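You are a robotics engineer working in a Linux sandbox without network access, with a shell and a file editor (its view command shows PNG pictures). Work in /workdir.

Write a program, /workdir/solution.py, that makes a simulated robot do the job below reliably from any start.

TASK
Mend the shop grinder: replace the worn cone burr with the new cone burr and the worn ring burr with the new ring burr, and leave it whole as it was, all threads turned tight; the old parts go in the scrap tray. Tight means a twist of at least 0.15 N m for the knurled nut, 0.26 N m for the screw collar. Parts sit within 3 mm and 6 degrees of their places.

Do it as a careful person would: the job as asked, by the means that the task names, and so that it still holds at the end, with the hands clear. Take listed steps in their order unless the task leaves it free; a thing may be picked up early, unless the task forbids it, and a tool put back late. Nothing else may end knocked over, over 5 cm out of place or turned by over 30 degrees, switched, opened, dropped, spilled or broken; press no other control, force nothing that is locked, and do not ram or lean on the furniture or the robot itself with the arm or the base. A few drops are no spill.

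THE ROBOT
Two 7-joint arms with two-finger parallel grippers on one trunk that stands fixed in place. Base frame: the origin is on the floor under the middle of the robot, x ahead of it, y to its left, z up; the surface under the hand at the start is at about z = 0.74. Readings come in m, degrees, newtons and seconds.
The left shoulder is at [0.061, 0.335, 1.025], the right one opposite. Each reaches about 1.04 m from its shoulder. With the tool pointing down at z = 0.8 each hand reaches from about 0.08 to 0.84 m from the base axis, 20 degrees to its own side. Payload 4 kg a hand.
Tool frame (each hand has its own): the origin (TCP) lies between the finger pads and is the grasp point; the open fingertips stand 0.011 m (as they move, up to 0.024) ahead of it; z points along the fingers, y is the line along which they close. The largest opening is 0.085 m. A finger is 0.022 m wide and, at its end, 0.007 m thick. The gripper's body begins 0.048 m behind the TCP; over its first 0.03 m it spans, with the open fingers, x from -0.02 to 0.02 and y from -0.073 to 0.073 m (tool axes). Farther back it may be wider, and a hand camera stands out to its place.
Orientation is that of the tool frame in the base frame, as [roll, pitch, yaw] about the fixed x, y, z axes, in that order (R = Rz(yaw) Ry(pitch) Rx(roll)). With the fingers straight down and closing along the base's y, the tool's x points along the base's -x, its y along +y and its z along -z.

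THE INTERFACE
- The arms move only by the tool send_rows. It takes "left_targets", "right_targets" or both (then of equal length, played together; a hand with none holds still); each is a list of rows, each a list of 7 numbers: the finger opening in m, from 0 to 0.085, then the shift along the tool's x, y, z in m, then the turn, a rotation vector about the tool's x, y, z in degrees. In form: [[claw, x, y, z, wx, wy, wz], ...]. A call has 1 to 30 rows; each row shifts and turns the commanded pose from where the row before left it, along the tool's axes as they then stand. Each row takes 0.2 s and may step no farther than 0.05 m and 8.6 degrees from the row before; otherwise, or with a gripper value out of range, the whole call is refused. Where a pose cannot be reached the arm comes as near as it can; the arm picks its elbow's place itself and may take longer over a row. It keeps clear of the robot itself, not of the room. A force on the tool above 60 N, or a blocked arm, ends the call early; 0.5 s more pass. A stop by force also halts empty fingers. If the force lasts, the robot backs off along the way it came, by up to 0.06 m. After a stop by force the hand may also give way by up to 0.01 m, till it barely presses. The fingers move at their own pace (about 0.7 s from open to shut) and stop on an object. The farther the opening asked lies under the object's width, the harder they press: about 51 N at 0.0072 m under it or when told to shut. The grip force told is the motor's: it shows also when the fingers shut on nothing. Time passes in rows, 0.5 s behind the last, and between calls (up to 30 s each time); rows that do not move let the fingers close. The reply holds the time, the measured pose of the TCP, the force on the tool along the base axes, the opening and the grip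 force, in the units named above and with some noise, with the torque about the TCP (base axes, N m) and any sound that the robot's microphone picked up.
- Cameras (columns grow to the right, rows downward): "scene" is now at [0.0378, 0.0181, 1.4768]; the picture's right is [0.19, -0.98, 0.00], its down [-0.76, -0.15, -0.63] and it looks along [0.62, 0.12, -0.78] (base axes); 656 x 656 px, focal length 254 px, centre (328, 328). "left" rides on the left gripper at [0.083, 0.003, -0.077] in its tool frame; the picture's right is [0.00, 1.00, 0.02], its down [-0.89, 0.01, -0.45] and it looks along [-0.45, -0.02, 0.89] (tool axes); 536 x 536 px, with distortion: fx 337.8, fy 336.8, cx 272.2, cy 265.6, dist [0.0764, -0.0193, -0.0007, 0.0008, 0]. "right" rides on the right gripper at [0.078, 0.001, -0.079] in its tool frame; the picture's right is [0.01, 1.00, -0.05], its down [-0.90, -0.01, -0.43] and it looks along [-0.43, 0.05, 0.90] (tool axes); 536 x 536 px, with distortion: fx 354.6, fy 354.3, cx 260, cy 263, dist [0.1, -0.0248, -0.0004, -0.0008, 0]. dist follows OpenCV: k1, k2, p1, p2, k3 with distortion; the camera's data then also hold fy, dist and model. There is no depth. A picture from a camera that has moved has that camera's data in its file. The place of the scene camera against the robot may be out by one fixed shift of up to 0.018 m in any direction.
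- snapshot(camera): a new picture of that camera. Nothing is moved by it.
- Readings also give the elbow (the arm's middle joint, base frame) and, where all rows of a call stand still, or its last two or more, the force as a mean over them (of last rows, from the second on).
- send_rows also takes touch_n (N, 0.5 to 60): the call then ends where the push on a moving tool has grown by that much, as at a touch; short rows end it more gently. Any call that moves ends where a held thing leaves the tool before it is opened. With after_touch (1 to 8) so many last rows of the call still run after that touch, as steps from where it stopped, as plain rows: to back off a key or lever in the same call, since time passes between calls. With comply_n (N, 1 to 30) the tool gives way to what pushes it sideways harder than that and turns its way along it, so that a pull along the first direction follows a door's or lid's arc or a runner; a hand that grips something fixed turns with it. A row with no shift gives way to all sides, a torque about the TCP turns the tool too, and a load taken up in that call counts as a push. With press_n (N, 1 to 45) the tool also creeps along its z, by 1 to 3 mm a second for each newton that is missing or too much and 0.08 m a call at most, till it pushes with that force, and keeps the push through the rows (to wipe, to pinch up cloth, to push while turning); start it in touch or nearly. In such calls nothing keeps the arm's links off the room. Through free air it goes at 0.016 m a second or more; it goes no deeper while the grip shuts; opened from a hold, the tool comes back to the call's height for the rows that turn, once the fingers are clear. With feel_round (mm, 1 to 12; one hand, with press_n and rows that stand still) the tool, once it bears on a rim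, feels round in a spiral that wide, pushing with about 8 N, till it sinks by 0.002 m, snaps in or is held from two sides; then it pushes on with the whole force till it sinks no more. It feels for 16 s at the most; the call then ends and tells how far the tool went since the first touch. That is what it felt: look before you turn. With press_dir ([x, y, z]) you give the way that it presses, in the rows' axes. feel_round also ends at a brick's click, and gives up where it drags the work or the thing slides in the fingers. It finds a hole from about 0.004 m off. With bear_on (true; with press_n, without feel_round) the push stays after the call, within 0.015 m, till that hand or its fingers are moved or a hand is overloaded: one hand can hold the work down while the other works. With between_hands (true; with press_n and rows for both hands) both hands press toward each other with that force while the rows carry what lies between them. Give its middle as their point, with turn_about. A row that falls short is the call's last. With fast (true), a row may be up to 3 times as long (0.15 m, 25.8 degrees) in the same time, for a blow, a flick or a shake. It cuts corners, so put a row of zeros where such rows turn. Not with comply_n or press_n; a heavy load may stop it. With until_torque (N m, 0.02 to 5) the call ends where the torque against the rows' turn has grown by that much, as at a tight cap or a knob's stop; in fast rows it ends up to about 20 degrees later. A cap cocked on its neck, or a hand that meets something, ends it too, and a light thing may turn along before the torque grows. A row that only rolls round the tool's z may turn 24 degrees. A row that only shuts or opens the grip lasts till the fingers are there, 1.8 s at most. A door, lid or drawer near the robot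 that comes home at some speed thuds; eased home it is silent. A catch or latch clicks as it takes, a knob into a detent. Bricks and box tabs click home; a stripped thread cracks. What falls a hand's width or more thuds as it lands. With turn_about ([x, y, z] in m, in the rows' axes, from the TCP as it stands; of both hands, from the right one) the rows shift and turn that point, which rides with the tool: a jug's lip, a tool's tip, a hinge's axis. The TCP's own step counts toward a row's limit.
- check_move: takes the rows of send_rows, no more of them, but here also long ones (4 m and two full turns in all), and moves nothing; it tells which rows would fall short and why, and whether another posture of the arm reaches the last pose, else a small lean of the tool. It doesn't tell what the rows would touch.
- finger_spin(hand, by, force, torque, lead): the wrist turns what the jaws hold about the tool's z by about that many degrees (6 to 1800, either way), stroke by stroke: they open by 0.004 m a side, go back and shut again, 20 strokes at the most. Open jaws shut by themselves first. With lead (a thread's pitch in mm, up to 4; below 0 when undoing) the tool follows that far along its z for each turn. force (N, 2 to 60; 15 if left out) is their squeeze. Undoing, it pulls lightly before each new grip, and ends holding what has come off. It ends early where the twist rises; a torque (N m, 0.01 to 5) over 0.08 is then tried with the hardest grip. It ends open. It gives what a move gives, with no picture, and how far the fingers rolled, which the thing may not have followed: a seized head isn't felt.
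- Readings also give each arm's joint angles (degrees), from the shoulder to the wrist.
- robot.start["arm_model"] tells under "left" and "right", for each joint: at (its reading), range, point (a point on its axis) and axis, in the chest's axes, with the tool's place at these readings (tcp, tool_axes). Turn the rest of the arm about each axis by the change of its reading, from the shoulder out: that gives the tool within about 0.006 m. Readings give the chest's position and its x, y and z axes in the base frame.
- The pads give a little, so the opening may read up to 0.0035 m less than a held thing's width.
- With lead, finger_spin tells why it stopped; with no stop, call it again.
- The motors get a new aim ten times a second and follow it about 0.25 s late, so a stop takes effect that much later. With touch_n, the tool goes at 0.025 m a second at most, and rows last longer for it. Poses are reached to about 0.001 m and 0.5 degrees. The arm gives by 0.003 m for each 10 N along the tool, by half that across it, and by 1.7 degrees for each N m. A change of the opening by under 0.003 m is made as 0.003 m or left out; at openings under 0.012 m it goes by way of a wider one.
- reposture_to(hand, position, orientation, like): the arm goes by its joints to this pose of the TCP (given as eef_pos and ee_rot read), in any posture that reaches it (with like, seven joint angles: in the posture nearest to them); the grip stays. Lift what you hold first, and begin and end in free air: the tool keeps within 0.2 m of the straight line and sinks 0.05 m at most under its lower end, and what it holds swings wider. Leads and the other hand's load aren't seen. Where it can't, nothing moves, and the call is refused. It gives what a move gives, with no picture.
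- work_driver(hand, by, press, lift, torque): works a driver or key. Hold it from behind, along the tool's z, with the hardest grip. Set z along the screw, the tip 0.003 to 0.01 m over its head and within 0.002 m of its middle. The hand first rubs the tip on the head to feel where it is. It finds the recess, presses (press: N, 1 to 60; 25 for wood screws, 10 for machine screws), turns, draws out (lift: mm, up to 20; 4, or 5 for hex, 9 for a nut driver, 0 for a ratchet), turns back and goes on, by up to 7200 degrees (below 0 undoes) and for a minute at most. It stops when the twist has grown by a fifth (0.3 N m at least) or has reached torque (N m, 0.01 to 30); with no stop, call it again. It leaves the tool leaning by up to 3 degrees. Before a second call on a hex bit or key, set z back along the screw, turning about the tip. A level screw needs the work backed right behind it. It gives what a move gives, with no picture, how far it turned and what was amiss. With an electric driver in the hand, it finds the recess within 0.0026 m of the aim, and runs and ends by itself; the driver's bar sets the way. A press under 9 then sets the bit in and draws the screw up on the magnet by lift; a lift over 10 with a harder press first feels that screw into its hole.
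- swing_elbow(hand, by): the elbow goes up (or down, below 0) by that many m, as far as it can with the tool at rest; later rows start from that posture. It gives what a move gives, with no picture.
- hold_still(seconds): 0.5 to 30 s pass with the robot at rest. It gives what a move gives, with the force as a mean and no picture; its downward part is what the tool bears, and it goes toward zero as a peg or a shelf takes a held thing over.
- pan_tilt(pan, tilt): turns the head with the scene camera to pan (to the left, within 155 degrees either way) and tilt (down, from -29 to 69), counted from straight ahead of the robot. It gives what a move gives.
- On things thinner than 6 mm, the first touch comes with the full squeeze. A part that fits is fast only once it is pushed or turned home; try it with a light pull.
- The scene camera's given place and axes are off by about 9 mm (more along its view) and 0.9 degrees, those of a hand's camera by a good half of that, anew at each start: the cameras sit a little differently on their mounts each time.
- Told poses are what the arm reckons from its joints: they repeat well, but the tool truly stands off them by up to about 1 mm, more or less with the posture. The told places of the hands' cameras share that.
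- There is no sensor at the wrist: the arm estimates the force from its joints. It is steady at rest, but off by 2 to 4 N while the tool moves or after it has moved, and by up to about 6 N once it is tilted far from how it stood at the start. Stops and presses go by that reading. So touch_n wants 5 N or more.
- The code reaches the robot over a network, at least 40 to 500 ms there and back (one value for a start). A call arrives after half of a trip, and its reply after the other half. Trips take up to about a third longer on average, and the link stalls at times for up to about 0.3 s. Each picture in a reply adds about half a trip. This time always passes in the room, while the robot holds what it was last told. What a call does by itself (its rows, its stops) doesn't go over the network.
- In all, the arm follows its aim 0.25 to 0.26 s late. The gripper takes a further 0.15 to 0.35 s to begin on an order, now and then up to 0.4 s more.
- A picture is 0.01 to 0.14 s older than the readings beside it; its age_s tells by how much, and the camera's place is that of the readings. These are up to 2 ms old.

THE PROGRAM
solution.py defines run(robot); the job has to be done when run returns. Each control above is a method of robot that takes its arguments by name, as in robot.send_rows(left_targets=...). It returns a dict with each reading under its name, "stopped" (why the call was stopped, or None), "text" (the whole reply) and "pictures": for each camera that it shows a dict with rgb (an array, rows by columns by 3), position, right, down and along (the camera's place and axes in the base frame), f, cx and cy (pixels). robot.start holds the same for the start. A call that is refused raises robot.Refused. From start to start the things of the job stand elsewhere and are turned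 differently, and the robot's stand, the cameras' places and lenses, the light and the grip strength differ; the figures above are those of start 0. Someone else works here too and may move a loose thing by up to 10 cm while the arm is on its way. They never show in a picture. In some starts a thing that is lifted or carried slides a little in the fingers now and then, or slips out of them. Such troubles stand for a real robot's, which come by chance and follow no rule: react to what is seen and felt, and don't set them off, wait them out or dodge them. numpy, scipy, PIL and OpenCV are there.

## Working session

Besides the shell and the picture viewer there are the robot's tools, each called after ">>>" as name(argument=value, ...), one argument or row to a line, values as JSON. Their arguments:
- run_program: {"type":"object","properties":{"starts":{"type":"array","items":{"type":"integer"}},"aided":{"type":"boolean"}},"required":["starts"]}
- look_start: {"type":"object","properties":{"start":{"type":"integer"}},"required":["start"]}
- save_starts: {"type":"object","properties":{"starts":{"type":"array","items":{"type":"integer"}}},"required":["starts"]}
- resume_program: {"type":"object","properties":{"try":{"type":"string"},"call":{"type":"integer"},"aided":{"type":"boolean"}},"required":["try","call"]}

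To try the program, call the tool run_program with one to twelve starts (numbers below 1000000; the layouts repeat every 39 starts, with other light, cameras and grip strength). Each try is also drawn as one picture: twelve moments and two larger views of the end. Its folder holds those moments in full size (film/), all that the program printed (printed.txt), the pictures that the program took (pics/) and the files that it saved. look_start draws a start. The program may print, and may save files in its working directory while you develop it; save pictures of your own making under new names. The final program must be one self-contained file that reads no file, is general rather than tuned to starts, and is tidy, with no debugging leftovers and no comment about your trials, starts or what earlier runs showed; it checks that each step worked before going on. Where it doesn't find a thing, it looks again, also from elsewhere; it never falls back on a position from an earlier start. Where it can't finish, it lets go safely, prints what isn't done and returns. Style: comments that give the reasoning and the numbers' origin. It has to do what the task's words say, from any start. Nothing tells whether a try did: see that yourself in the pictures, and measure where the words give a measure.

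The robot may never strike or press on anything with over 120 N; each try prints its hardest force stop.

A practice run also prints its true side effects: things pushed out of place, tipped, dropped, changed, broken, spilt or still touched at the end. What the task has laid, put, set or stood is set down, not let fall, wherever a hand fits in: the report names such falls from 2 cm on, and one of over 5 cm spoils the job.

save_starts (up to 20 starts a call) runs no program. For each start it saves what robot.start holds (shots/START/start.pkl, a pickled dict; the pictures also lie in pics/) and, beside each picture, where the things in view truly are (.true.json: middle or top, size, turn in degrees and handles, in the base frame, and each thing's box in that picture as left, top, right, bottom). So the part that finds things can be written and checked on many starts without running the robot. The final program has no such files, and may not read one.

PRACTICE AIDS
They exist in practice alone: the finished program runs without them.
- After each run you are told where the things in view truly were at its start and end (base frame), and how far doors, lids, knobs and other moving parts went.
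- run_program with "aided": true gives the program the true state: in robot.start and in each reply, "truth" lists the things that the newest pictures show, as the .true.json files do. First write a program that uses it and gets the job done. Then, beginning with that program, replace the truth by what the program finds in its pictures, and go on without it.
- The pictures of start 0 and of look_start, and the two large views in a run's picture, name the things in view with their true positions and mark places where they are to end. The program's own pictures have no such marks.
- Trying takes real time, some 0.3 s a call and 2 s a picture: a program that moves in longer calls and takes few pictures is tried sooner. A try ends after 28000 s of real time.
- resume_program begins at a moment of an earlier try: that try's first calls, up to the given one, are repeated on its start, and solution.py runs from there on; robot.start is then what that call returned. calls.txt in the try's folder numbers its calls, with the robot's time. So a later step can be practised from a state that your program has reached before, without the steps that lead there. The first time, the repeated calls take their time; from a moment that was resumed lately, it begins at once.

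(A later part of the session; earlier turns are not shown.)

```bash
cd /workdir && cat dev/src/50_job.py | head -420
```

```text
TABLE = 0.74                          # about, by the task; the true height follows from a touch
SWINGS = np.arange(45.0, 316, 15)
MARGIN = 15 * MM                      # kept to everything while travelling
ATTEMPTS = 5                          # at each step
# Where a seat is felt for, along the tool's x and y. The fits take in a part from about 0.8 mm off;
# the jaws centre it along y, so the pattern is longer along x.
SEARCH = MM * np.array([(0, 0)] + [(side * x, side * y) for x, y in
                                   [(1.1, 0), (0.55, 0.95), (-0.55, 0.95), (2.2, 0), (1.65, 0.95), (-1.65, 0.95),
                                    (0, 1.9), (3.3, 0)] for side in (1, -1)])


class Mender:
    """Does the job with the left arm, which has the grinder and the tray on its side."""

    def __init__(self, robot):
        self.robot = robot
        self.arm = Arm(robot, "left")
        self.axis = None                    # where the grinder's axis meets the table
        self.back = None                    # bearing from the grinder's front to its back
        self.stroke = SWINGS[[0, -1]]       # the swings between which the hand can turn over the grinder
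        self.bench = None
        self.to_do = ["all of it"]

    # ---- Finding one's way about ----

    def sight_grinder(self):
        """Find the grinder roughly from the head, then measure its lid with the hand's camera."""
        arm = self.arm
        pan, tilt = self.robot.start["head pan, tilt"]
        for aside in (0, -20, 20):
            if aside:
                arm.claw, arm.mount[:] = OPEN, 0
                arm.move(at(arm.aim, TABLE + 0.45))
                arm.move(at(arm.shoulder + 0.45 * bearing(pan - 60), TABLE + 0.45), 90)
                self.robot.pan_tilt(pan=pan + aside, tilt=tilt)
            view = View(self.robot.snapshot(camera="scene")["pictures"]["scene"])
            xy, score = find_grinder(view, TABLE, 0.65 * bearing(pan + aside), 0.3)
            dev('coarse', xy, score)  #dev
            if score > (0.25 if aside else 0.33):
                self.axis = at(xy, TABLE)
                self.ready_arm()
                try:
                    return self.calibrate()
                except Trouble as trouble:
                    print(f"Looking again, as {trouble}.")
        raise Trouble("the grinder is not to be seen")

    def ready_arm(self):
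        """Bring the hand out over the table with the elbow upright, where it is clear of the wall."""
        arm = self.arm
        azimuth = arm.azimuth(self.axis) - 12
        place = at(arm.shoulder + 0.48 * bearing(azimuth), TABLE + 0.42)
        if self.bench:
            self.travel(place, 180)
        for swing in (np.clip(arm.attitude()[0], SWING_MIN, SWING_MAX), 180):
            try:
                return arm.reposture(place, 180, like=[17 - azimuth, 20, 22, 70, 0, 90, 0])
            except self.robot.Refused:
                dev('refused')  #dev
                arm.move(place, swing)

    def gaze(self, target, distance, swing, lean=0.0):
        """Look at a point from high above everything."""
        self.arm.move(self.arm.viewpoint(target, distance, swing, lean), swing, lean)
        return self.arm.look()

    def calibrate(self):
        """Measure the lid, and on its round rim how the hand camera truly sits."""
        arm = self.arm
        views = [self.gaze(self.axis + UP * 0.25, 0.27, 180, 20)]
        lid = Part("lid", self.axis, 1.04)
        lid.foot = lid.likeness(views[0], 0.08)[1].foot
        views += [self.gaze(lid.top, 0.19, swing) for swing in (135, 45, 225, 315)]

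        def retrace(views):
            # Until the mount is known, each view shows the rim at a place and size of its own.
            lid.traces = []
            for view in views:
                score, guess = lid.likeness(view, 0.035)
                dev('retrace', score, guess.scale)  #dev
                if score > 0.55:
                    guess.trace([view], 2 * MM)
                    lid.traces += guess.traces
            if len(lid.traces) < 4:
                raise Trouble("the grinder's lid is not to be seen")

        retrace(views)
        adjust([lid], views, [0, 2 * MM], 0.02, 0.05, arm.mount)
        dev('lid', lid.foot, lid.scale, arm.mount, lid.support())  #dev
        # Pictures taken around one axis hardly tell height from size; a touch on the knob does.
        lid.resize(lid.scale)
        knob = lid.foot + UP * (lid.height + tips_ahead(0))
        arm.claw = 0.0
        arm.move(knob + UP * 0.035, 225)
        if not arm.feel(knob - UP * 0.03):
            raise Trouble("the lid's knob is not where it was seen")
        lid.foot = lid.foot + UP * (arm.place - knob)[2]
        arm.move(knob + UP * 0.035)
        arm.claw = OPEN
        views += [self.gaze(lid.top + 0.05 * bearing(arm.azimuth(knob) + side), 0.22, 180) for side in (-60, 60)]
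        retrace(views)
        adjust([lid], views, [0, 2 * MM, 1.5 * MM], 0.3 * MM, 0.1, arm.mount)
        lid.resize(lid.scale)
        dev('lid', lid.foot, lid.scale, arm.mount, lid.support()); versus(self, lid)  #dev
        return lid, views

    def survey(self):
        """Find the grinder, the tray and the new burrs, and map what else stands about."""
        Arm(self.robot, "right").move(np.array([0.35, -0.42, 1.18]), 320)   # out of the way
        lid, views = self.sight_grinder()
        axis = self.axis = lid.foot - UP * lid.seat
        sides, _ = find_box(views, axis + UP * 8 * MM, 0.05, 0.115)   # the plate that it stands on
        self.back = min(sides, key=lambda side: abs(wrap(side - self.arm.azimuth(axis))))
        back, left = bearing(self.back), bearing(self.back + 90)
        tray = None
        for number, (ahead, aside) in enumerate([(-0.15, -0.2), (0, -0.33), (0.1, -0.13), (0.1, 0.13), (-0.15, 0.15),
                                                 (0, 0.15), (0.15, 0.15), (0, 0)]):
            if tray and number >= 5:
                break
            views.append(self.overlook(axis + ahead * back + aside * left))
            tray = find_tray(views[-1], axis + 0.1 * back + 0.1 * left) or tray
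        if not tray:
            raise Trouble("the scrap tray is not to be seen")
        sides, _ = find_box(views, axis + UP * 8 * MM, 0.05, 0.115)
        self.back = max(sides, key=lambda side: bearing(side) @ back)
        dev('back', self.back)  #dev

        old = [lid] + [Part(kind, axis, lid.scale, "worn" * ("burr" in kind)) for kind in list(KINDS)[1:]]
        new = [Part(kind, axis, lid.scale, "new") for kind in KINDS if "burr" in kind]
        hidden = []
        for burr in new:
            places = self.sightings(burr, views, Grid(axis - 0.1 * left, [0.33, 0.42], 1.5 * MM), 3, new)
            if places:
                burr.foot = places[0]
            else:
                hidden.append(burr)
            versus(self, burr)  #dev
        self.bench = Bench(views, axis, bearing(self.back), tray, old + new)
        dump('bench', self.bench.heights, self.bench.bare, axis, self.arm.mount, lid.scale)  #dev
        for burr in hidden:
            self.locate(burr)
        return old, new

    def sightings(self, part, views, grid, agree, parts):
        """Places where `agree` views show a part's outline and no other part is known, the likeliest first."""
        guess = Round(*KINDS[part.kind][:2], grid.centre, part.scale)
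        score = np.sort([ndimage.maximum_filter(guess.match(view, grid), 3) for view in views], 0)[-agree:].mean(0)
        for middle, radius in [(self.axis, 0.06)] + [(other.foot, other.radius) for other in parts if other is not part]:
            score[grid.distances(middle) < radius] = 0
        places, enough = [], max(0.8 * score.max(), 0.48)
        while score.max() > enough and len(places) < 4:
            xy, best = grid.best(score)
            dev('sighting', part.name, xy, best)  #dev
            score[grid.distances(xy) < 0.02] = 0
            places.append(at(xy, grid.centre[2]))
        return places

    def overlook(self, target):
        """Look down at a place from above everything, with the hand kept off the walls and the shoulder."""
        arm = self.arm
        for wall in (bearing(self.back), bearing(self.back + 90)):
            target = target - wall * max((target - self.axis) @ wall - 0.15, 0)
        far = np.clip(np.linalg.norm((target - arm.shoulder)[:2]), 0.3, 0.8)
        target = at(arm.shoulder + far * bearing(arm.azimuth(target)), self.axis[2])
        # The camera looks back from beyond the hand; the less the hand leans, the farther out it can stay.
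        lean = min(100 * (far - 0.3), 20)
        arm.claw = OPEN
        self.travel(arm.viewpoint(target, 0.49, 180, lean), 180, lean)
        return arm.look()

    def sight_tray(self):
        middle, along, _ = self.bench.tray
        for target in [middle] + [middle + 0.1 * bearing(self.back + side) for side in (0, 180, 270)]:
            tray = find_tray(self.overlook(target), middle)
            dev('tray', tray, self.bench.tray)  #dev
            if tray:
                return self.bench.set_tray((tray[0], tray[1] * np.sign(tray[1] @ along), tray[2]))
        raise Trouble("the scrap tray is not to be found")

    def inspect(self, part, foot):
        """Look closely from two sides at a place; True if the part stands there, which is then measured."""
        arm = self.arm
        for height in np.arange(max(part.height + 0.065, 0.09), TALLEST, 0.02):
            lean = arm.least_lean(foot + UP * height)
            place = arm.place_for(foot, UP * height, 180, lean)
            (low, high), room = self.free_swings(place, 12 * MM, lean)
            if room >= 12 * MM:
                break
        middle = np.clip(180, low + 45, high - 45)
        arm.claw, views = OPEN, []
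        for swing in sorted((middle - 45, middle + 45), key=lambda swing: abs(swing - arm.attitude()[0])):
            self.travel(place, swing, lean)
            views.append(arm.look())
        # It may stand on the mat, the tray's floor or the grinder's plate.
        guesses = [Round(*KINDS[part.kind][:2], foot + UP * raised * MM, part.scale) for raised in range(-2, 16, 2)]
        scores = [guess.snap(views, 15 * MM, 0.75 * MM) for guess in guesses]
        dev('inspect', part.name, height, scores)  #dev
        if max(scores) < 0.45:
            return False
        seen = guesses[np.argmax(scores)]
        adjust([seen], views, [1.5 * MM, MM], 2 * MM, 0.002)
        dev('inspect dz', (seen.foot[2] - foot[2]) / MM, seen.support())  #dev
        if any(np.linalg.norm(seen.top - other.top) < 6 * MM for other in self.bench.parts if other is not part):
            return False
        if part.kind == "cone burr":
            # Its slot is 9.7 by 6.9 mm; on the shaft the long sides face the grinder's front and back.
            sides, offsets = find_box(views, seen.top, 2.8 * MM, 6.5 * MM)
            spans = offsets[:2] + offsets[2:]
            dev('slot', spans, sides[np.argmin(spans)])  #dev
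            if np.abs(np.sort(spans) / part.scale - [6.9 * MM, 9.7 * MM]).max() > 1.3 * MM:
                return False
            part.yaw = sides[np.argmin(spans)] - self.back
        # The height as seen and as expected are both good to about a millimetre.
        raised = seen.foot[2] - foot[2]
        part.foot = seen.foot - UP * raised / 2 * (abs(raised) < 2.8 * MM)
        versus(self, part)  #dev
        return True

    def locate(self, part):
        """Make sure of where a part stands on the table: it may have fallen, or someone may have moved it."""
        last = at(part.foot, self.axis[2])
        if np.linalg.norm(last - self.axis) > 0.05:
            part.foot = last
            if self.inspect(part, last):
                return
        for number, half in enumerate((0.13, 0.13, 0.25, 0.4)):
            views = [self.overlook(last + 0.45 * half * bearing(side + 60 * number)) for side in (0, 120, 240)]
            for place in self.sightings(part, views, Grid(last, half, 1.5 * MM), 2, self.bench.parts):
                if self.inspect(part, place):
                    return
        raise Trouble(f"the {part.name} is not to be found")

    # ---- Moving among the things on the table ----

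    def gap(self, place, axes, opening, but=None):
        """Room left around the hand, and what it holds, at a pose."""
        arm, balls = self.arm, hand_balls(opening)
        if arm.held:
            edge = rim(arm.hold, arm.held.radius, np.arange(16) * np.pi / 8)
            balls = np.vstack([balls, np.column_stack([edge, np.zeros(16)])])
        balls[:, :3] = place + balls[:, :3] @ axes.T
        return self.bench.gap(balls, but or arm.held) if self.bench else np.inf

    def room(self, place, swing, lean, opening, but=None):
        """The same for a posture, and for the elbow too, which is kept 7 cm inside the table's edge by the wall."""
        elbow = (self.arm.elbow_at(place, swing) - self.axis) @ bearing(self.back + 90)
        return min(self.gap(place, self.arm.posture(place, swing, lean), opening, but),
                   self.bench.left_edge - 0.07 - elbow)

    def best_swing(self, point, offset, opening, swings=SWINGS, lean=0.0, but=None):
        """The swing with least lean and most room; among equals, the one nearest mid-range."""
        def merit(swing):
            place = self.arm.place_for(point, offset, swing, lean)
            room = self.room(place, swing, lean, opening, but)
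            return min(room, 0.025) - self.arm.least_lean(place) * 5 * MM - abs(swing - 180) * 1e-5
        return max(swings, key=merit)

    def free_swings(self, place, room, lean=0.0):
        """The widest range of swings, a quarter turn at least, that leaves the open hand that much room
        at a place or as much as there is; and the room that it leaves."""
        gaps = np.array([self.room(place, swing, lean, OPEN) for swing in SWINGS])
        room = min(room, ndimage.minimum_filter1d(gaps, 7)[3:-3].max())
        runs, _ = ndimage.label(gaps >= room)
        return SWINGS[runs == np.argmax(np.bincount(runs)[1:]) + 1][[0, -1]], room

    def go(self, place, swing=None, lean=0.0, step=30 * MM):
        """A move through free air."""
        stopped = self.arm.move(place, swing, lean, step)
        if stopped:
            raise Trouble(f"the arm was stopped ({stopped})")

    def travel(self, place, swing, lean=0.0):
        """Go up, over and down to a place; over at the lowest level that clears everything."""
        arm = self.arm
        way = [(arm.aim, arm.aim_axes)] + arm.path(place, swing, lean, 10 * MM)
        level = max(arm.aim[2], place[2])
        opening = max(arm.claw, arm.width)
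        while min(self.gap(at(mark, level), axes, opening) for mark, axes in way) < MARGIN:
            level += 10 * MM
            if level > self.axis[2] + TALLEST + 0.12:
                break
        dev('travel', place, swing, lean, 'level', round(level - self.axis[2], 3))  #dev
        if level > arm.aim[2] + MM:
            self.go(at(arm.aim, level), *arm.attitude())
        self.go(at(place, level), swing, lean)
        if level > place[2] + MM:
            self.go(place, swing, lean)

    def lower(self, place, beyond=0.0):
        """Come down to a place, or a little beyond; True if something bore the hand up."""
        arm = self.arm
        way = (place - arm.aim) / np.linalg.norm(place - arm.aim)
        # The joints stick by up to a millimetre; what they lag is made up for on the last stretch.
        for short in (16 * MM, 8 * MM):
            if way @ (place - arm.aim) > short + MM:
                if arm.feel(place - way * short, 5 * MM):
                    return True
                axes = arm.aim_axes
                arm.adopt()
                arm.send([(place - way * (short - 2 * MM), axes)])
        return arm.feel(place + way * beyond)

    def withdraw(self, part):
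        """Draw the open fingers back over the part's top."""
        arm = self.arm
        self.go(arm.aim - arm.aim_axes[:, 2] * (part.height - part.waist + 0.03), *arm.attitude(), 10 * MM)

    def take_hold(self, part, swing, lean=0.0):
        """Lower the open fingers around a part and grip it; False, with the hand drawn back, if that fails."""
        arm = self.arm
        place = arm.place_for(part.foot + UP * part.waist, part.in_jaws, swing, lean)
        dev('pick', part.name, swing, lean, self.room(place, swing, lean, part.opening, part))  #dev
        arm.claw = part.opening
        self.travel(place - arm.posture(place, swing, lean)[:, 2] * (part.height - part.waist + 0.04), swing, lean)
        if self.lower(place):
            arm.shift(arm.place + UP * 2 * MM)   # the fingertips come forward as they shut
        while arm.place[2] - place[2] < 4.5 * MM:
            if arm.grip(part):
                return True
            arm.shift(arm.aim + UP * 2.5 * MM)   # fingers that are too deep shut on what is wider below
        self.withdraw(part)
        return False

    # ---- Work on the table ----

    def pick_up(self, part):
        """Take a part from the table, with the hand upright."""
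        arm, missed = self.arm, None
        for _ in range(3):
            self.locate(part)
            waist = part.foot + UP * part.waist
            lean = arm.least_lean(waist + UP * 0.025)
            swings = SWINGS
            if part.kind in ("lid", "hopper"):
                # The wrist must have enough of its turn left to put these back the way they were.
                swings = swings[np.abs(wrap(swings + arm.azimuth(waist) - arm.azimuth(self.axis) - part.yaw - 180)) < 135]
            if missed:
                swings = swings[np.abs(wrap(swings - missed, 180)) > 25]
            swing = 180 if lean > 8 else self.best_swing(waist, part.in_jaws, part.opening, swings, lean, part)
            if not self.take_hold(part, swing, lean):
                missed = swing
                continue
            self.go(arm.aim + UP * 0.02, swing, lean, 10 * MM)
            if not lean:
                return
            # Out here only a leaning hand gets at it, so it is first brought nearer.
            self.park(lean, [swing])
        raise Trouble(f"the {part.name} could not be picked up")

    def set_down(self, foot, swing, lean=0.0):
        """Stand the held part at a place; False, and still holding it, if something is in the way."""
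        arm, part = self.arm, self.arm.held
        place = arm.place_for(foot, arm.hold, swing, lean)
        self.travel(place + UP * 0.1, swing, lean)
        self.go(place + UP * 0.05, swing, lean, 10 * MM)
        borne = self.lower(place, 12 * MM)
        dev('set', part.name, borne, (arm.place - place) / MM)  #dev
        if not borne or arm.place[2] - place[2] > 7 * MM:
            self.go(arm.aim + UP * 0.03, swing, lean)
            return False
        arm.release()
        self.withdraw(part)
        versus(self, part)  #dev
        return True

    def park(self, lean=0.0, swings=SWINGS):
        """Stand the held part on a bare place of the table."""
        arm, part = self.arm, self.arm.held
        for wanted in (12 * MM, 0):
            for spot in self.bench.spots(part, arm.shoulder):
                swing = self.best_swing(spot, arm.hold, part.opening, swings, lean)
                place = arm.place_for(spot, arm.hold, swing, lean)
                if self.room(place, swing, lean, part.opening) > wanted:
                    if self.set_down(spot, swing, lean):
                        return
        raise Trouble(f"there is no room for the {part.name}")

    def scrap(self):
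        """Stand the held burr in the tray, the ring toward one end and the cone toward the other."""
        arm, bench, part = self.arm, self.bench, self.arm.held
        middle, along, _ = bench.tray
        # The tray is about 140 by 100 mm inside, and its floor 4 mm thick.
        spot = at(middle + along * (0.02 if part.kind == "ring burr" else -0.036), self.axis[2] + 4 * MM)
        if not self.set_down(spot, self.best_swing(spot, arm.hold, part.opening)):
            self.park()
        self.sight_tray()
        if not bench.in_tray(part):
            raise Trouble(f"the {part.name} is not in the tray")

    # ---- Work on the grinder ----

    def find_axis(self, nut):
        """Refine the grinder's axis on the nut, which sits on the shaft itself."""
        arm = self.arm
        place = nut.top + UP * 0.045
        (low, high), _ = self.free_swings(place, 5 * MM)
        arm.claw, views = OPEN, []
        for swing in np.linspace(high, low, 4):
            self.travel(place, swing)
            views.append(arm.look())
        face = Round(KINDS["nut"][0][1:], KINDS["nut"][1], nut.foot, nut.scale)
        score = face.snap(views, 6 * MM, 0.5 * MM)
        adjust([face], views, [2 * MM, MM], 2 * MM, 0.02)
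        dev('axis', score, (face.foot - nut.foot) / MM, face.scale, face.support())  #dev
        if score > 0.3 and np.linalg.norm((face.foot - self.axis)[:2]) < 2.5 * MM:
            self.axis[:2] = face.foot[:2]
        self.stroke, _ = self.free_swings(nut.top + UP * 0.035, 5 * MM)
        dev('stroke', self.stroke)  #dev

    def on_grinder(self, part):
        """Whether a part sits on the grinder; if so, it is measured.

        The hopper would tip under a finger, so it is looked at. The others are told from the round
        parts below them by resting the half-shut fingers on their top, which repeats to 0.2 mm.
        """
        arm = self.arm
        foot = at(self.axis, part.home or self.axis[2] + part.seat)
        if np.linalg.norm((part.foot - foot)[:2]) > 0.05:
```

```bash
cd /workdir && cat dev/src/50_job.py | tail -n +421
```

```text
            return False
        part.foot = foot
        if part.kind == "hopper":
            return self.inspect(part, foot)
        arm.claw = max(part.width - 11 * MM, 14 * MM)
        place = foot + UP * (part.height + tips_ahead(arm.claw))
        self.travel(place + UP * (part.entry + 0.02), np.mean(self.stroke))
        touched = self.lower(place, 6.5 * MM)
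        dev('top', part.name, touched, (arm.place - place) / MM)  #dev
        if touched:
            part.foot = foot + UP * (arm.place - place)[2]
        self.go(arm.aim + UP * 0.025)
        return touched

    def sits_home(self, part):
        """Whether a part sits as low as it did at first; one turn of a thread is 0.75 mm or more."""
        slack = 0.4 * MM if part.kind in THREADS else 2.5 * MM if part.kind == "hopper" else 1.5 * MM
        return (self.on_grinder(part) and part.foot[2] < part.home + slack
                and np.linalg.norm((part.foot - self.axis)[:2]) < 2.5 * MM)

    def unscrew(self, part):
        """Turn the held part off its thread, stroke by stroke, until it follows a light pull."""
        arm, place, foot = self.arm, self.arm.aim, part.foot
        low, high = self.stroke
        lead = THREADS[part.kind][0] * MM * (high - low) / 360
        for run in np.arange(lead, 1.5 * LONGEST_THREAD, lead):
            rise = UP * min(run, LONGEST_THREAD)
            arm.move(place + rise, high)
            before = arm.place
            arm.shift(place + rise + UP * 5 * MM, 2.5 * MM)
            dev('pull', (arm.place - before)[2] / MM)  #dev
            if (arm.place - before)[2] > 2 * MM:
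                part.thread = part.thread or foot[2] + rise[2] - lead / 2 - part.home
                return
            arm.shift(place + rise)
            arm.release()
            arm.move(place + rise, low)
            part.foot = foot + rise
            if not arm.grip(part):
                break
        raise Trouble(f"the {part.name} does not come off its thread")

    def take_off(self, part):
        """Lift a part off the grinder; False if the jaws do not find it."""
        arm = self.arm
        part.home = part.home or part.foot[2]
        swing = self.best_swing(part.foot + UP * part.waist, part.in_jaws, part.opening, but=part)
        if not self.take_hold(part, self.stroke[0] if part.kind in THREADS else swing):
            return False
        if part.kind in THREADS:
            self.unscrew(part)
        arm.shift(arm.aim + UP * 6 * MM, 1.5 * MM)
        self.go(arm.aim + UP * (part.entry + 0.015), step=5 * MM)
        return True

    def line_up(self, foot, swing):
        """Bring the held part down to just over a place.

        The joints stick and slip by up to a millimetre, so each step makes up for half of the miss.
        """
        arm = self.arm
        place = arm.place_for(foot, arm.hold, swing)
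        self.go(place + UP * 10 * MM, swing, step=5 * MM)
        for short in (7, 5.5, 4.5, 4, 3.5, 3, 2.5):
            miss = at(foot - arm.held_foot(), 0)
            if short < 5 and np.linalg.norm(miss) < 0.35 * MM:
                break
            arm.shift(at(arm.aim + miss / 2, place[2] + short * MM))
        dev('lined', short, (arm.held_foot() - foot) / MM)  #dev

    def seat(self, part):
        """Lower the held part into its place, or onto its thread, feeling about if it lands on an edge."""
        arm = self.arm
        foot, entry = at(self.axis, part.home + part.thread), at(self.axis, part.home + part.entry)
        swing = self.stroke[1] if part.kind in THREADS else 180
        if part.kind in ("lid", "hopper", "cone burr"):
            # These go back turned as they were; the cone's slot fits both ways round.
            for _ in range(3):
                swing = -arm.twist - arm.azimuth(arm.place_for(foot, arm.hold, swing))
                swing = np.clip(180 + wrap(swing - 180, 180 if part.kind == "cone burr" else 360), SWING_MIN, SWING_MAX)
        self.travel(arm.place_for(at(foot, max(entry[2], self.axis[2] + 0.175) + 0.02), arm.hold, swing), swing)
        # It is in if it has sunk half way, by reckoning or against the highest edge that it has landed on.
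        depth = max((entry - foot)[2], 3.5 * MM)
        low_enough = foot[2] + min(depth / 2, 6 * MM)
        for number, aside in enumerate([*SEARCH, *SEARCH[:7]]):
            twist = (0, 4, -4)[number % 3] if part.kind == "cone burr" else 0
            self.line_up(entry + at(arm.axes[:, :2] @ aside, 1.5 * MM), swing + twist)
            arm.feel(arm.aim + UP * (foot[2] - arm.held_foot()[2] - 6 * MM))
            dev('seat', part.name, aside / MM, (arm.held_foot() - foot) / MM)  #dev
            if arm.held_foot()[2] < low_enough:
                return
            low_enough = max(low_enough, arm.held_foot()[2] - 0.7 * depth)
        raise Trouble(f"the {part.name} does not go into its place")

    def turn_in(self, place, swing):
        """One stroke down a thread; True if it ends at the stop.

        The torque reading jumps by up to 0.3 N m on its own, so a stop counts only if the next try
        gets no further.
        """
        arm = self.arm
        reached = np.inf
        while arm.move(place, swing, until_torque=0.28):
            if arm.attitude()[0] > reached - 8:
                return True
            reached = arm.attitude()[0]
        return False

    def tighten(self, part, place):
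        """Twist a part tight; True if the wrist felt it. Weak or slippery pads may need the smaller margin."""
        arm = self.arm
        pitch, tight = THREADS[part.kind]
        for margin in (0.2, 0.1):
            arm.move(place, np.mean(self.stroke) + 40)
            stopped = arm.read(self.robot.finger_spin(hand="left", by=80, force=40, torque=tight + margin, lead=pitch))
            arm.adopt()
            arm.jaws(part.opening)
            if "torque asked" in (stopped or ""):
                return True
        return False

    def screw_down(self, part):
        """Run the held part down its thread and, once it sits as low as before, tighten it."""
        arm = self.arm
        low, high = self.stroke
        lead = THREADS[part.kind][0] * MM / 360
        # The hand keeps 1 mm (3 N) ahead of the part, so that the thread catches.
        begin, run, stops = at(self.axis, arm.place[2] - MM), 0.0, 0
        while run < part.thread + 4 * MM and stops < 3:
            place = begin - UP * min(run + lead * (high - low), part.thread - MM)
            at_stop = self.turn_in(place, low)
            run, stops = run + lead * (high - arm.attitude()[0]), stops + at_stop
            arm.release()
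            dev('turned', part.name, round(run / MM, 2), 'of', round(part.thread / MM, 2), at_stop)  #dev
            if at_stop or run > part.thread + 1.5 * MM:
                self.withdraw(part)
                home = self.sits_home(part)
                place = arm.place_for(part.foot + UP * part.waist, part.in_jaws, 180)
                arm.jaws(part.opening)
                self.lower(place)
                if home and self.tighten(part, place):
                    return
            arm.move(place, high)
            if not arm.grip(part):
                break
        raise Trouble(f"the {part.name} does not get tight")

    def put_on(self):
        """Fit the held part to the grinder."""
        part = self.arm.held
        self.seat(part)
        if part.kind in THREADS:
            self.screw_down(part)
        else:
            self.arm.release()
        self.withdraw(part)
        if not self.sits_home(part):
            raise Trouble(f"the {part.name} does not sit right")
        versus(self, part)  #dev

    # ---- The job ----

    def stand_back(self):
        """After a mishap: get the hand empty and clear."""
        arm = self.arm
        if not arm.held:
            arm.jaws(arm.claw + 10 * MM)
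        elif arm.feel(arm.aim + UP * 10 * MM):
            arm.release()   # it is stuck on the grinder
        self.go(arm.aim + UP * 0.04, *arm.attitude(), 5 * MM)
        if arm.held:
            self.park()

    def carry(self, part, deliver):
        """Fetch a part from wherever it is and deliver it; after a mishap, begin anew."""
        for attempt in range(ATTEMPTS):
            try:
                if attempt:
                    self.stand_back()
                dev('carry', part.name, attempt, 'elbow', self.arm.elbow_drift())  #dev
                if not -0.07 < self.arm.elbow_drift() < 0.015:
                    self.ready_arm()
                if not (self.on_grinder(part) and self.take_off(part)):
                    self.pick_up(part)
                return deliver()
            except Trouble as trouble:
                print(f"Beginning this step anew, as {trouble}.")
        raise Trouble(f"the {part.name} gave trouble {ATTEMPTS} times")

    def discard(self, part):
        """Take a worn burr to the tray. Once it is out of the grinder, trouble with it holds up nothing else."""
        try:
            self.sight_tray()
            self.carry(part, self.scrap)
        except Trouble as trouble:
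            self.stand_back()
            if self.on_grinder(part):
                raise
            print(f"The {part.name} is not set down in the tray, as {trouble}.")

    def mend(self):
        old, new = self.survey()
        fresh = {part.kind: part for part in old + new}
        self.to_do = [f"take off the {part.name}" for part in old]
        self.to_do += [f"fit the {fresh[part.kind].name}" for part in reversed(old)]
        for part in old:
            if part.kind == "collar":
                self.find_axis(fresh["nut"])
            if fresh[part.kind] is part:
                self.carry(part, self.park)
            else:
                self.discard(part)
            self.to_do.pop(0)
        for part in reversed(old):
            fresh[part.kind].home = part.home
            self.carry(fresh[part.kind], self.put_on)
            self.to_do.pop(0)
        self.travel(self.axis + 0.15 * bearing(self.back - 100) + UP * 0.42, 180)

    def give_up(self):
        """Put down what the hand may still hold, and raise it clear of everything."""
        arm = self.arm
        try:
            self.stand_back()
        except Trouble:
            if arm.held:
                part = arm.part_with()
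                arm.feel(at(arm.aim, self.axis[2]), 5 * MM)
                arm.jaws(part.opening)
        arm.move(at(arm.aim, TABLE + 0.42), *arm.attitude())


def run(robot):
    mender = Mender(robot)
    try:
        mender.mend()
    except (Trouble, robot.Refused) as trouble:
        print(f"Stopped, as {trouble}. Not done: {', '.join(mender.to_do)}.")
        mender.give_up()
```

```bash
cd /workdir && cat dev/src/10_view.py dev/src/20_find.py dev/src/25_round.py
```

```text
import cv2
import numpy as np
from scipy import ndimage
from scipy.optimize import least_squares
from scipy.spatial.transform import Rotation

MM = 0.001
UP = np.array([0.0, 0.0, 1.0])


def at(xy, z):
    return np.array([xy[0], xy[1], z], float)


def bearing(degrees):
    """Level unit vector that points this many degrees left of the base's x."""
    return np.array([np.cos(np.radians(degrees)), np.sin(np.radians(degrees)), 0.0])


def wrap(degrees, period=360.0):
    return (degrees + period / 2) % period - period / 2


def turn(vector):
    """Rotation matrix of a rotation vector in degrees."""
    return Rotation.from_rotvec(vector, degrees=True).as_matrix()


def rim(centre, radius, angles):
    """Points of a level circle."""
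    return centre + np.multiply.outer(radius, np.stack([np.cos(angles), np.sin(angles), 0 * angles], -1))


class Grid:
    """Square cells on a level plane; the first index runs along x, the second along y."""

    def __init__(self, centre, half, cell):
        self.centre, self.cell = centre, cell
        n = np.round(np.broadcast_to(half, 2) / cell).astype(int)
        self.corner = np.asarray(centre[:2]) - n * cell
        self.shape = tuple(2 * n + 1)
        self.xy = self.corner + cell * np.stack(np.indices(self.shape), -1)

    def widened(self, cells):
        return Grid(self.centre, (np.array(self.shape) // 2 + cells) * self.cell, self.cell)

    def points(self, z):
        return np.dstack([self.xy, np.full(self.shape, z)])

    def index(self, points):
        ij = np.round((np.asarray(points)[..., :2] - self.corner) / self.cell).astype(int)
        ij = np.clip(ij, 0, np.array(self.shape) - 1)
        return ij[..., 0], ij[..., 1]

    def distances(self, point):
        return np.linalg.norm(self.xy - point[:2], axis=-1)

    def best(self, score):
        ij = np.unravel_index(np.argmax(score), self.shape)
        return self.xy[ij], score[ij]


class View:
    """A picture with its camera.

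    `mount` is how far the camera truly sits from its told place: a shift (m) and a turn (degrees)
    in its own axes. All views of one camera share the array, so a calibration corrects them all.
    """

    def __init__(self, picture, mount=np.zeros(6)):
        self.told_place = np.asarray(picture["position"], float)
        self.told_axes = np.array([picture["right"], picture["down"], picture["along"]], float).T
        self.focal = np.array([picture["f"], picture.get("fy", picture["f"])], float)
        self.middle = np.array([picture["cx"], picture["cy"]], float)
        self.dist = np.asarray(picture.get("dist", np.zeros(5)), float)
        self.mount = mount
        self.smooth = cv2.GaussianBlur(np.asarray(picture["rgb"], np.float32), (0, 0), 0.7)
        # Differences of the colours' logarithm do not depend on exposure or colour cast.
        self.tone = np.log(self.smooth + 12)

    @property
    def place(self):
        return self.told_place + self.told_axes @ self.mount[:3]

    @property
    def axes(self):
        return self.told_axes @ turn(self.mount[3:])

    def project(self, points):
        """Pixels of points; those behind the camera or far outside its lens land off the picture."""
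        q = (np.asarray(points) - self.place) @ self.axes
        depth = np.maximum(q[..., 2], 1e-3)
        x, y = q[..., 0] / depth, q[..., 1] / depth
        r2 = x * x + y * y
        k1, k2, p1, p2, k3 = self.dist
        gain = 1 + r2 * (k1 + r2 * (k2 + r2 * k3))
        u = x * gain + 2 * p1 * x * y + p2 * (r2 + 2 * x * x)
        v = y * gain + 2 * p2 * x * y + p1 * (r2 + 2 * y * y)
        pixels = np.stack([u, v], -1) * self.focal + self.middle
        return np.where((r2 < 3)[..., None], pixels, -99.0)

    def rays(self, pixels):
        """Directions of pixels in the camera's own axes."""
        lens = np.array([[self.focal[0], 0, self.middle[0]], [0, self.focal[1], self.middle[1]], [0, 0, 1]])
        flat = cv2.undistortPoints(np.asarray(pixels, float).reshape(-1, 1, 2), lens, self.dist)[:, 0]
        return np.column_stack([flat, np.ones(len(flat))])

    def hit(self, rays, z):
        """Where rays meet the level plane at height z."""
        place, rays = self.place, rays @ self.axes.T
        return place + rays * ((z - place[2]) / rays[:, 2:])

    def grain(self, point):
        """Size of a pixel at a point."""
        return np.linalg.norm(point - self.place) / self.focal[0]

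    def sample(self, image, points):
        """Values of an image of this view at a 2-d array of points, and which of them it shows."""
        pixels = self.project(points).astype(np.float32)
        shown = np.all((pixels > 1) & (pixels < np.array(image.shape[1::-1]) - 2), -1)
        return cv2.remap(image, pixels, None, cv2.INTER_LINEAR, borderMode=cv2.BORDER_REPLICATE), shown

    def edges(self, grid, z):
        """Edges on a level plane, as complex numbers of length up to 1 with twice the edge's angle.

        Doubling the angle makes light-to-dark and dark-to-light alike. Each edge counts against the
        strongest one beside it; steps of under 3 % a pixel are grain and soft shadow.
        """
        pixel = self.grain(at(grid.centre, z)) / grid.cell
        tone, shown = self.sample(self.tone, grid.points(z))
        dx, dy = np.gradient(tone, axis=(0, 1))
        power = ndimage.maximum_filter((dx ** 2 + dy ** 2).mean(-1), 2 * int(pixel + 1) + 1)
        doubled = ((dx + 1j * dy) ** 2).mean(-1)
        return shown * doubled / np.sqrt((power + (0.03 / max(pixel, 1)) ** 2) * (np.abs(doubled) + 1e-9))


TRAY_HEIGHT = 30 * MM


def find_grinder(view, table, centre, half):
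    """Where the grinder's colours stack up: a tan knob amid a dark disc, high over a green body."""
    grid = Grid(centre, half, 3 * MM)

    def layer(height, blur):
        tone, shown = view.sample(view.tone, grid.points(table + height))
        return *cv2.split(cv2.GaussianBlur(tone, (0, 0), blur)), shown

    def around(values):
        """Sorted values 38 mm out: clear of the knob and inside the lid's rim."""
        steps = np.round(rim(0, 38 * MM / grid.cell, np.arange(12) * np.pi / 6)[:, :2]).astype(int)
        return np.sort([np.roll(values, step, (0, 1)) for step in steps], 0)

    red, green, blue, shown = layer(270 * MM, 1.2)
    lid_red, lid_green, lid_blue, _ = layer(256 * MM, 1.2)
    body_red, body_green, _, _ = layer(90 * MM, 2)
    score = np.minimum.reduce([2 * ndimage.maximum_filter(body_green - body_red, 21) - 2 * around(lid_green - lid_red)[6],
                               red - around(lid_red)[-3],
                               red - blue - around(lid_red - lid_blue)[-3],
                               2 * (green - blue - around(lid_green - lid_blue)[-3]),
                               3 * (red - green - around(lid_red - lid_green)[-3])])
    return grid.best(np.where(shown, score, -1))


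def find_box(views, centre, nearest, farthest):
    """A level rectangle around a point: the bearings of its four sides and how far off they lie."""
    grid = Grid(centre, 1.5 * farthest, farthest / 80)
    edges = sum(view.edges(grid, centre[2]) for view in views)
    bearings = np.arange(0, 360, 0.5)
    offsets = np.arange(nearest, farthest, grid.cell)
    along = np.linspace(-nearest, nearest, 31)[:, None]
    lines = np.array([(edges[grid.index(centre + offsets[:, None, None] * bearing(side) + along * bearing(side + 90))]
                       * np.exp(-2j * np.radians(side))).real.mean(1) for side in bearings])
    fit = ndimage.gaussian_filter1d(lines.max(1).reshape(4, -1).sum(0), 4, mode="wrap")
    sides = np.argmax(fit) + len(fit) * np.arange(4)
    return bearings[sides], offsets[lines[sides].argmax(1)]


def find_tray(view, centre):
    """Middle, lengthwise direction and half size of the red tray if the view shows all of it, else None."""
    grid = Grid(centre, 0.3, 2 * MM)
    tone, shown = view.sample(view.tone, grid.points(centre[2] + TRAY_HEIGHT))
    redness = cv2.GaussianBlur(tone[..., 0] - tone[..., 1], (0, 0), 1)
    red = shown & (redness > 0.45 + np.median(view.tone[..., 0] - view.tone[..., 1]))
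    inside = ndimage.binary_erosion(shown, iterations=2)
    red = ndimage.binary_opening(ndimage.binary_fill_holes(red), iterations=3)
    for contour in cv2.findContours(np.uint8(red), cv2.RETR_EXTERNAL, cv2.CHAIN_APPROX_NONE)[0]:
        cells = contour[:, 0, ::-1]
        middle, size, angle = cv2.minAreaRect(np.float32(cells))
        short, long = np.sort(size) * grid.cell
        filled = cv2.contourArea(contour) > 0.88 * size[0] * size[1]
        if filled and inside[tuple(cells.T)].all() and 0.09 < short < 0.135 and 0.125 < long < 0.18:
            return (at(grid.corner + grid.cell * np.array(middle), centre[2]),
                    bearing(angle + 90 * np.argmax(size)), np.array([long, short]) / 2)
    return None


class Round:
    """An upright round part, known by its level rims.

    `rims` are (radius, height over the foot) in mm at scale 1; `bore` is the radius of a hole in
    the top. Of the rims only the stretches that bound the part in a picture are used.
    """

    def __init__(self, rims, bore=None, foot=None, scale=1.0):
        self.rims, self.bore = np.array(rims) * MM, bore and bore * MM
        self.foot, self.scale = foot, scale
        self.traces = []

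    @property
    def top(self):
        return self.foot + UP * self.scale * self.rims[:, 1].max()

    def outline(self, view):
        """Radius, height and angles of each stretch of rim that should show as an edge."""
        angles = np.arange(72) * np.pi / 36
        eye = (view.place - self.foot) / self.scale
        stretches = [(self.bore, self.rims[:, 1].max(), angles[::2])] if self.bore else []
        for radius, height in self.rims:
            points = rim(UP * height, radius, angles)
            clear = np.ones(len(angles), bool)
            for other, level in self.rims[self.rims[:, 1] != height]:
                crossing = points + (eye - points) * (level - height) / (eye[2] - height)
                clear &= np.hypot(crossing[:, 0], crossing[:, 1]) > other
            if clear.any():
                stretches.append((radius, height, angles[clear]))
        return stretches

    def match(self, view, grid):
        """For each cell, the share of the outline that has an edge along it if the part stands there."""
        total, count = np.zeros(grid.shape), 0
        for radius, height, angles in self.outline(view):
            reach = int(radius * self.scale / grid.cell) + 1
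            doubled = view.edges(grid.widened(reach), self.foot[2] + height * self.scale)
            cells = np.round(rim(0, radius * self.scale / grid.cell, angles)[:, :2]).astype(int) + reach
            for (i, j), angle in zip(cells, angles):
                total += (doubled[i:i + grid.shape[0], j:j + grid.shape[1]] * complex(np.exp(-2j * angle))).real
            count += len(angles)
        return total / count

    def snap(self, views, half, cell=MM):
        """Shift sideways to where the views match best; returns how well they do."""
        grid = Grid(self.foot, half, cell)
        xy, score = grid.best(np.mean([self.match(view, grid) for view in views], 0))
        self.foot = at(xy, self.foot[2])
        return score

    def likeness(self, view, half):
        """The best match of this outline in any size: how good it is, and a Round of that size and place."""
        guesses = [Round(self.rims / MM, None, self.foot, scale) for scale in np.arange(0.85, 1.3, 0.02)]
        scores = [guess.snap([view], half) for guess in guesses]
        return max(scores), guesses[np.argmax(scores)]

    def trace(self, views, band):
        """Collect the strongest edge within `band` of each point of the outline."""
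        self.traces = []
        for view in views:
            radii, heights, angles = np.concatenate(
                [np.broadcast_arrays(*stretch) for stretch in self.outline(view)], axis=1)
            grain = view.grain(self.top)
            offsets = np.arange(-1, 1.001, 0.02) * max(band, 2 * grain)
            outward = rim(0, 1, angles)[:, None]
            points = self.foot + self.scale * (outward * radii[:, None, None] + UP * heights[:, None, None])
            points = points + outward * offsets[:, None]
            inner, shown = view.sample(view.smooth, points - outward * grain * 0.7)
            outer, _ = view.sample(view.smooth, points + outward * grain * 0.7)
            step = ndimage.gaussian_filter1d(np.linalg.norm(outer - inner, axis=-1), 0.4 * grain / np.diff(offsets)[0])
            peak = step.argmax(1)
            good = shown.all(1) & (peak > 3) & (peak < len(offsets) - 4) & (step.max(1) > 6)
            if good.any():
                rays = view.rays(view.project(points[good, peak[good]]))
                self.traces.append((view, rays, radii[good], heights[good], len(good)))

    def misfits(self):
        """How far the traced points lie off the outline, in pixels, view by view."""
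        out = []
        for view, rays, radii, heights, _ in self.traces:
            off = view.hit(rays, self.foot[2] + self.scale * heights[:, None]) - self.foot
            out.append((np.hypot(off[:, 0], off[:, 1]) - self.scale * radii) / view.grain(self.top))
        return out

    def support(self):
        """Share of the outline that was found in its place, view by view."""
        return [np.sum(np.abs(misfit) < 0.8) / trace[-1] for misfit, trace in zip(self.misfits(), self.traces)]


def adjust(parts, views, bands, height_doubt, scale_doubt, mount=None):
    """Fit the parts' places and sizes to their edges in the views, and with them the camera's mount."""
    begin = np.concatenate([[*part.foot, part.scale] for part in parts])
    doubt = np.tile([0.02, 0.02, height_doubt, scale_doubt], len(parts))
    steps = np.zeros(len(begin))
    if mount is not None:
        # The task puts the hand cameras about 5 mm (more along the view) and half a degree off.
        begin, doubt = np.append(begin, np.zeros(6)), np.append(doubt, [4 * MM, 4 * MM, 10 * MM, 0.5, 0.5, 0.5])
        steps = np.append(steps, mount / doubt[-6:])

    def misfits(steps):
        values = begin + steps * doubt
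        for index, part in enumerate(parts):
            part.foot, part.scale = values[4 * index:4 * index + 3], values[4 * index + 3]
        if mount is not None:
            mount[:] = values[-6:]
        off = np.concatenate([[0.0]] + [misfit for part in parts for misfit in part.misfits()])
        # Stray edges are let go of smoothly; neighbouring points err alike, so they count for less.
        return np.append(off / np.sqrt(1 + (off / 0.7) ** 2), steps)

    for band in bands:
        for part in parts if band else []:
            part.trace(views, band)
        steps = least_squares(misfits, steps, diff_step=None, max_nfev=25).x
        misfits(steps)
```

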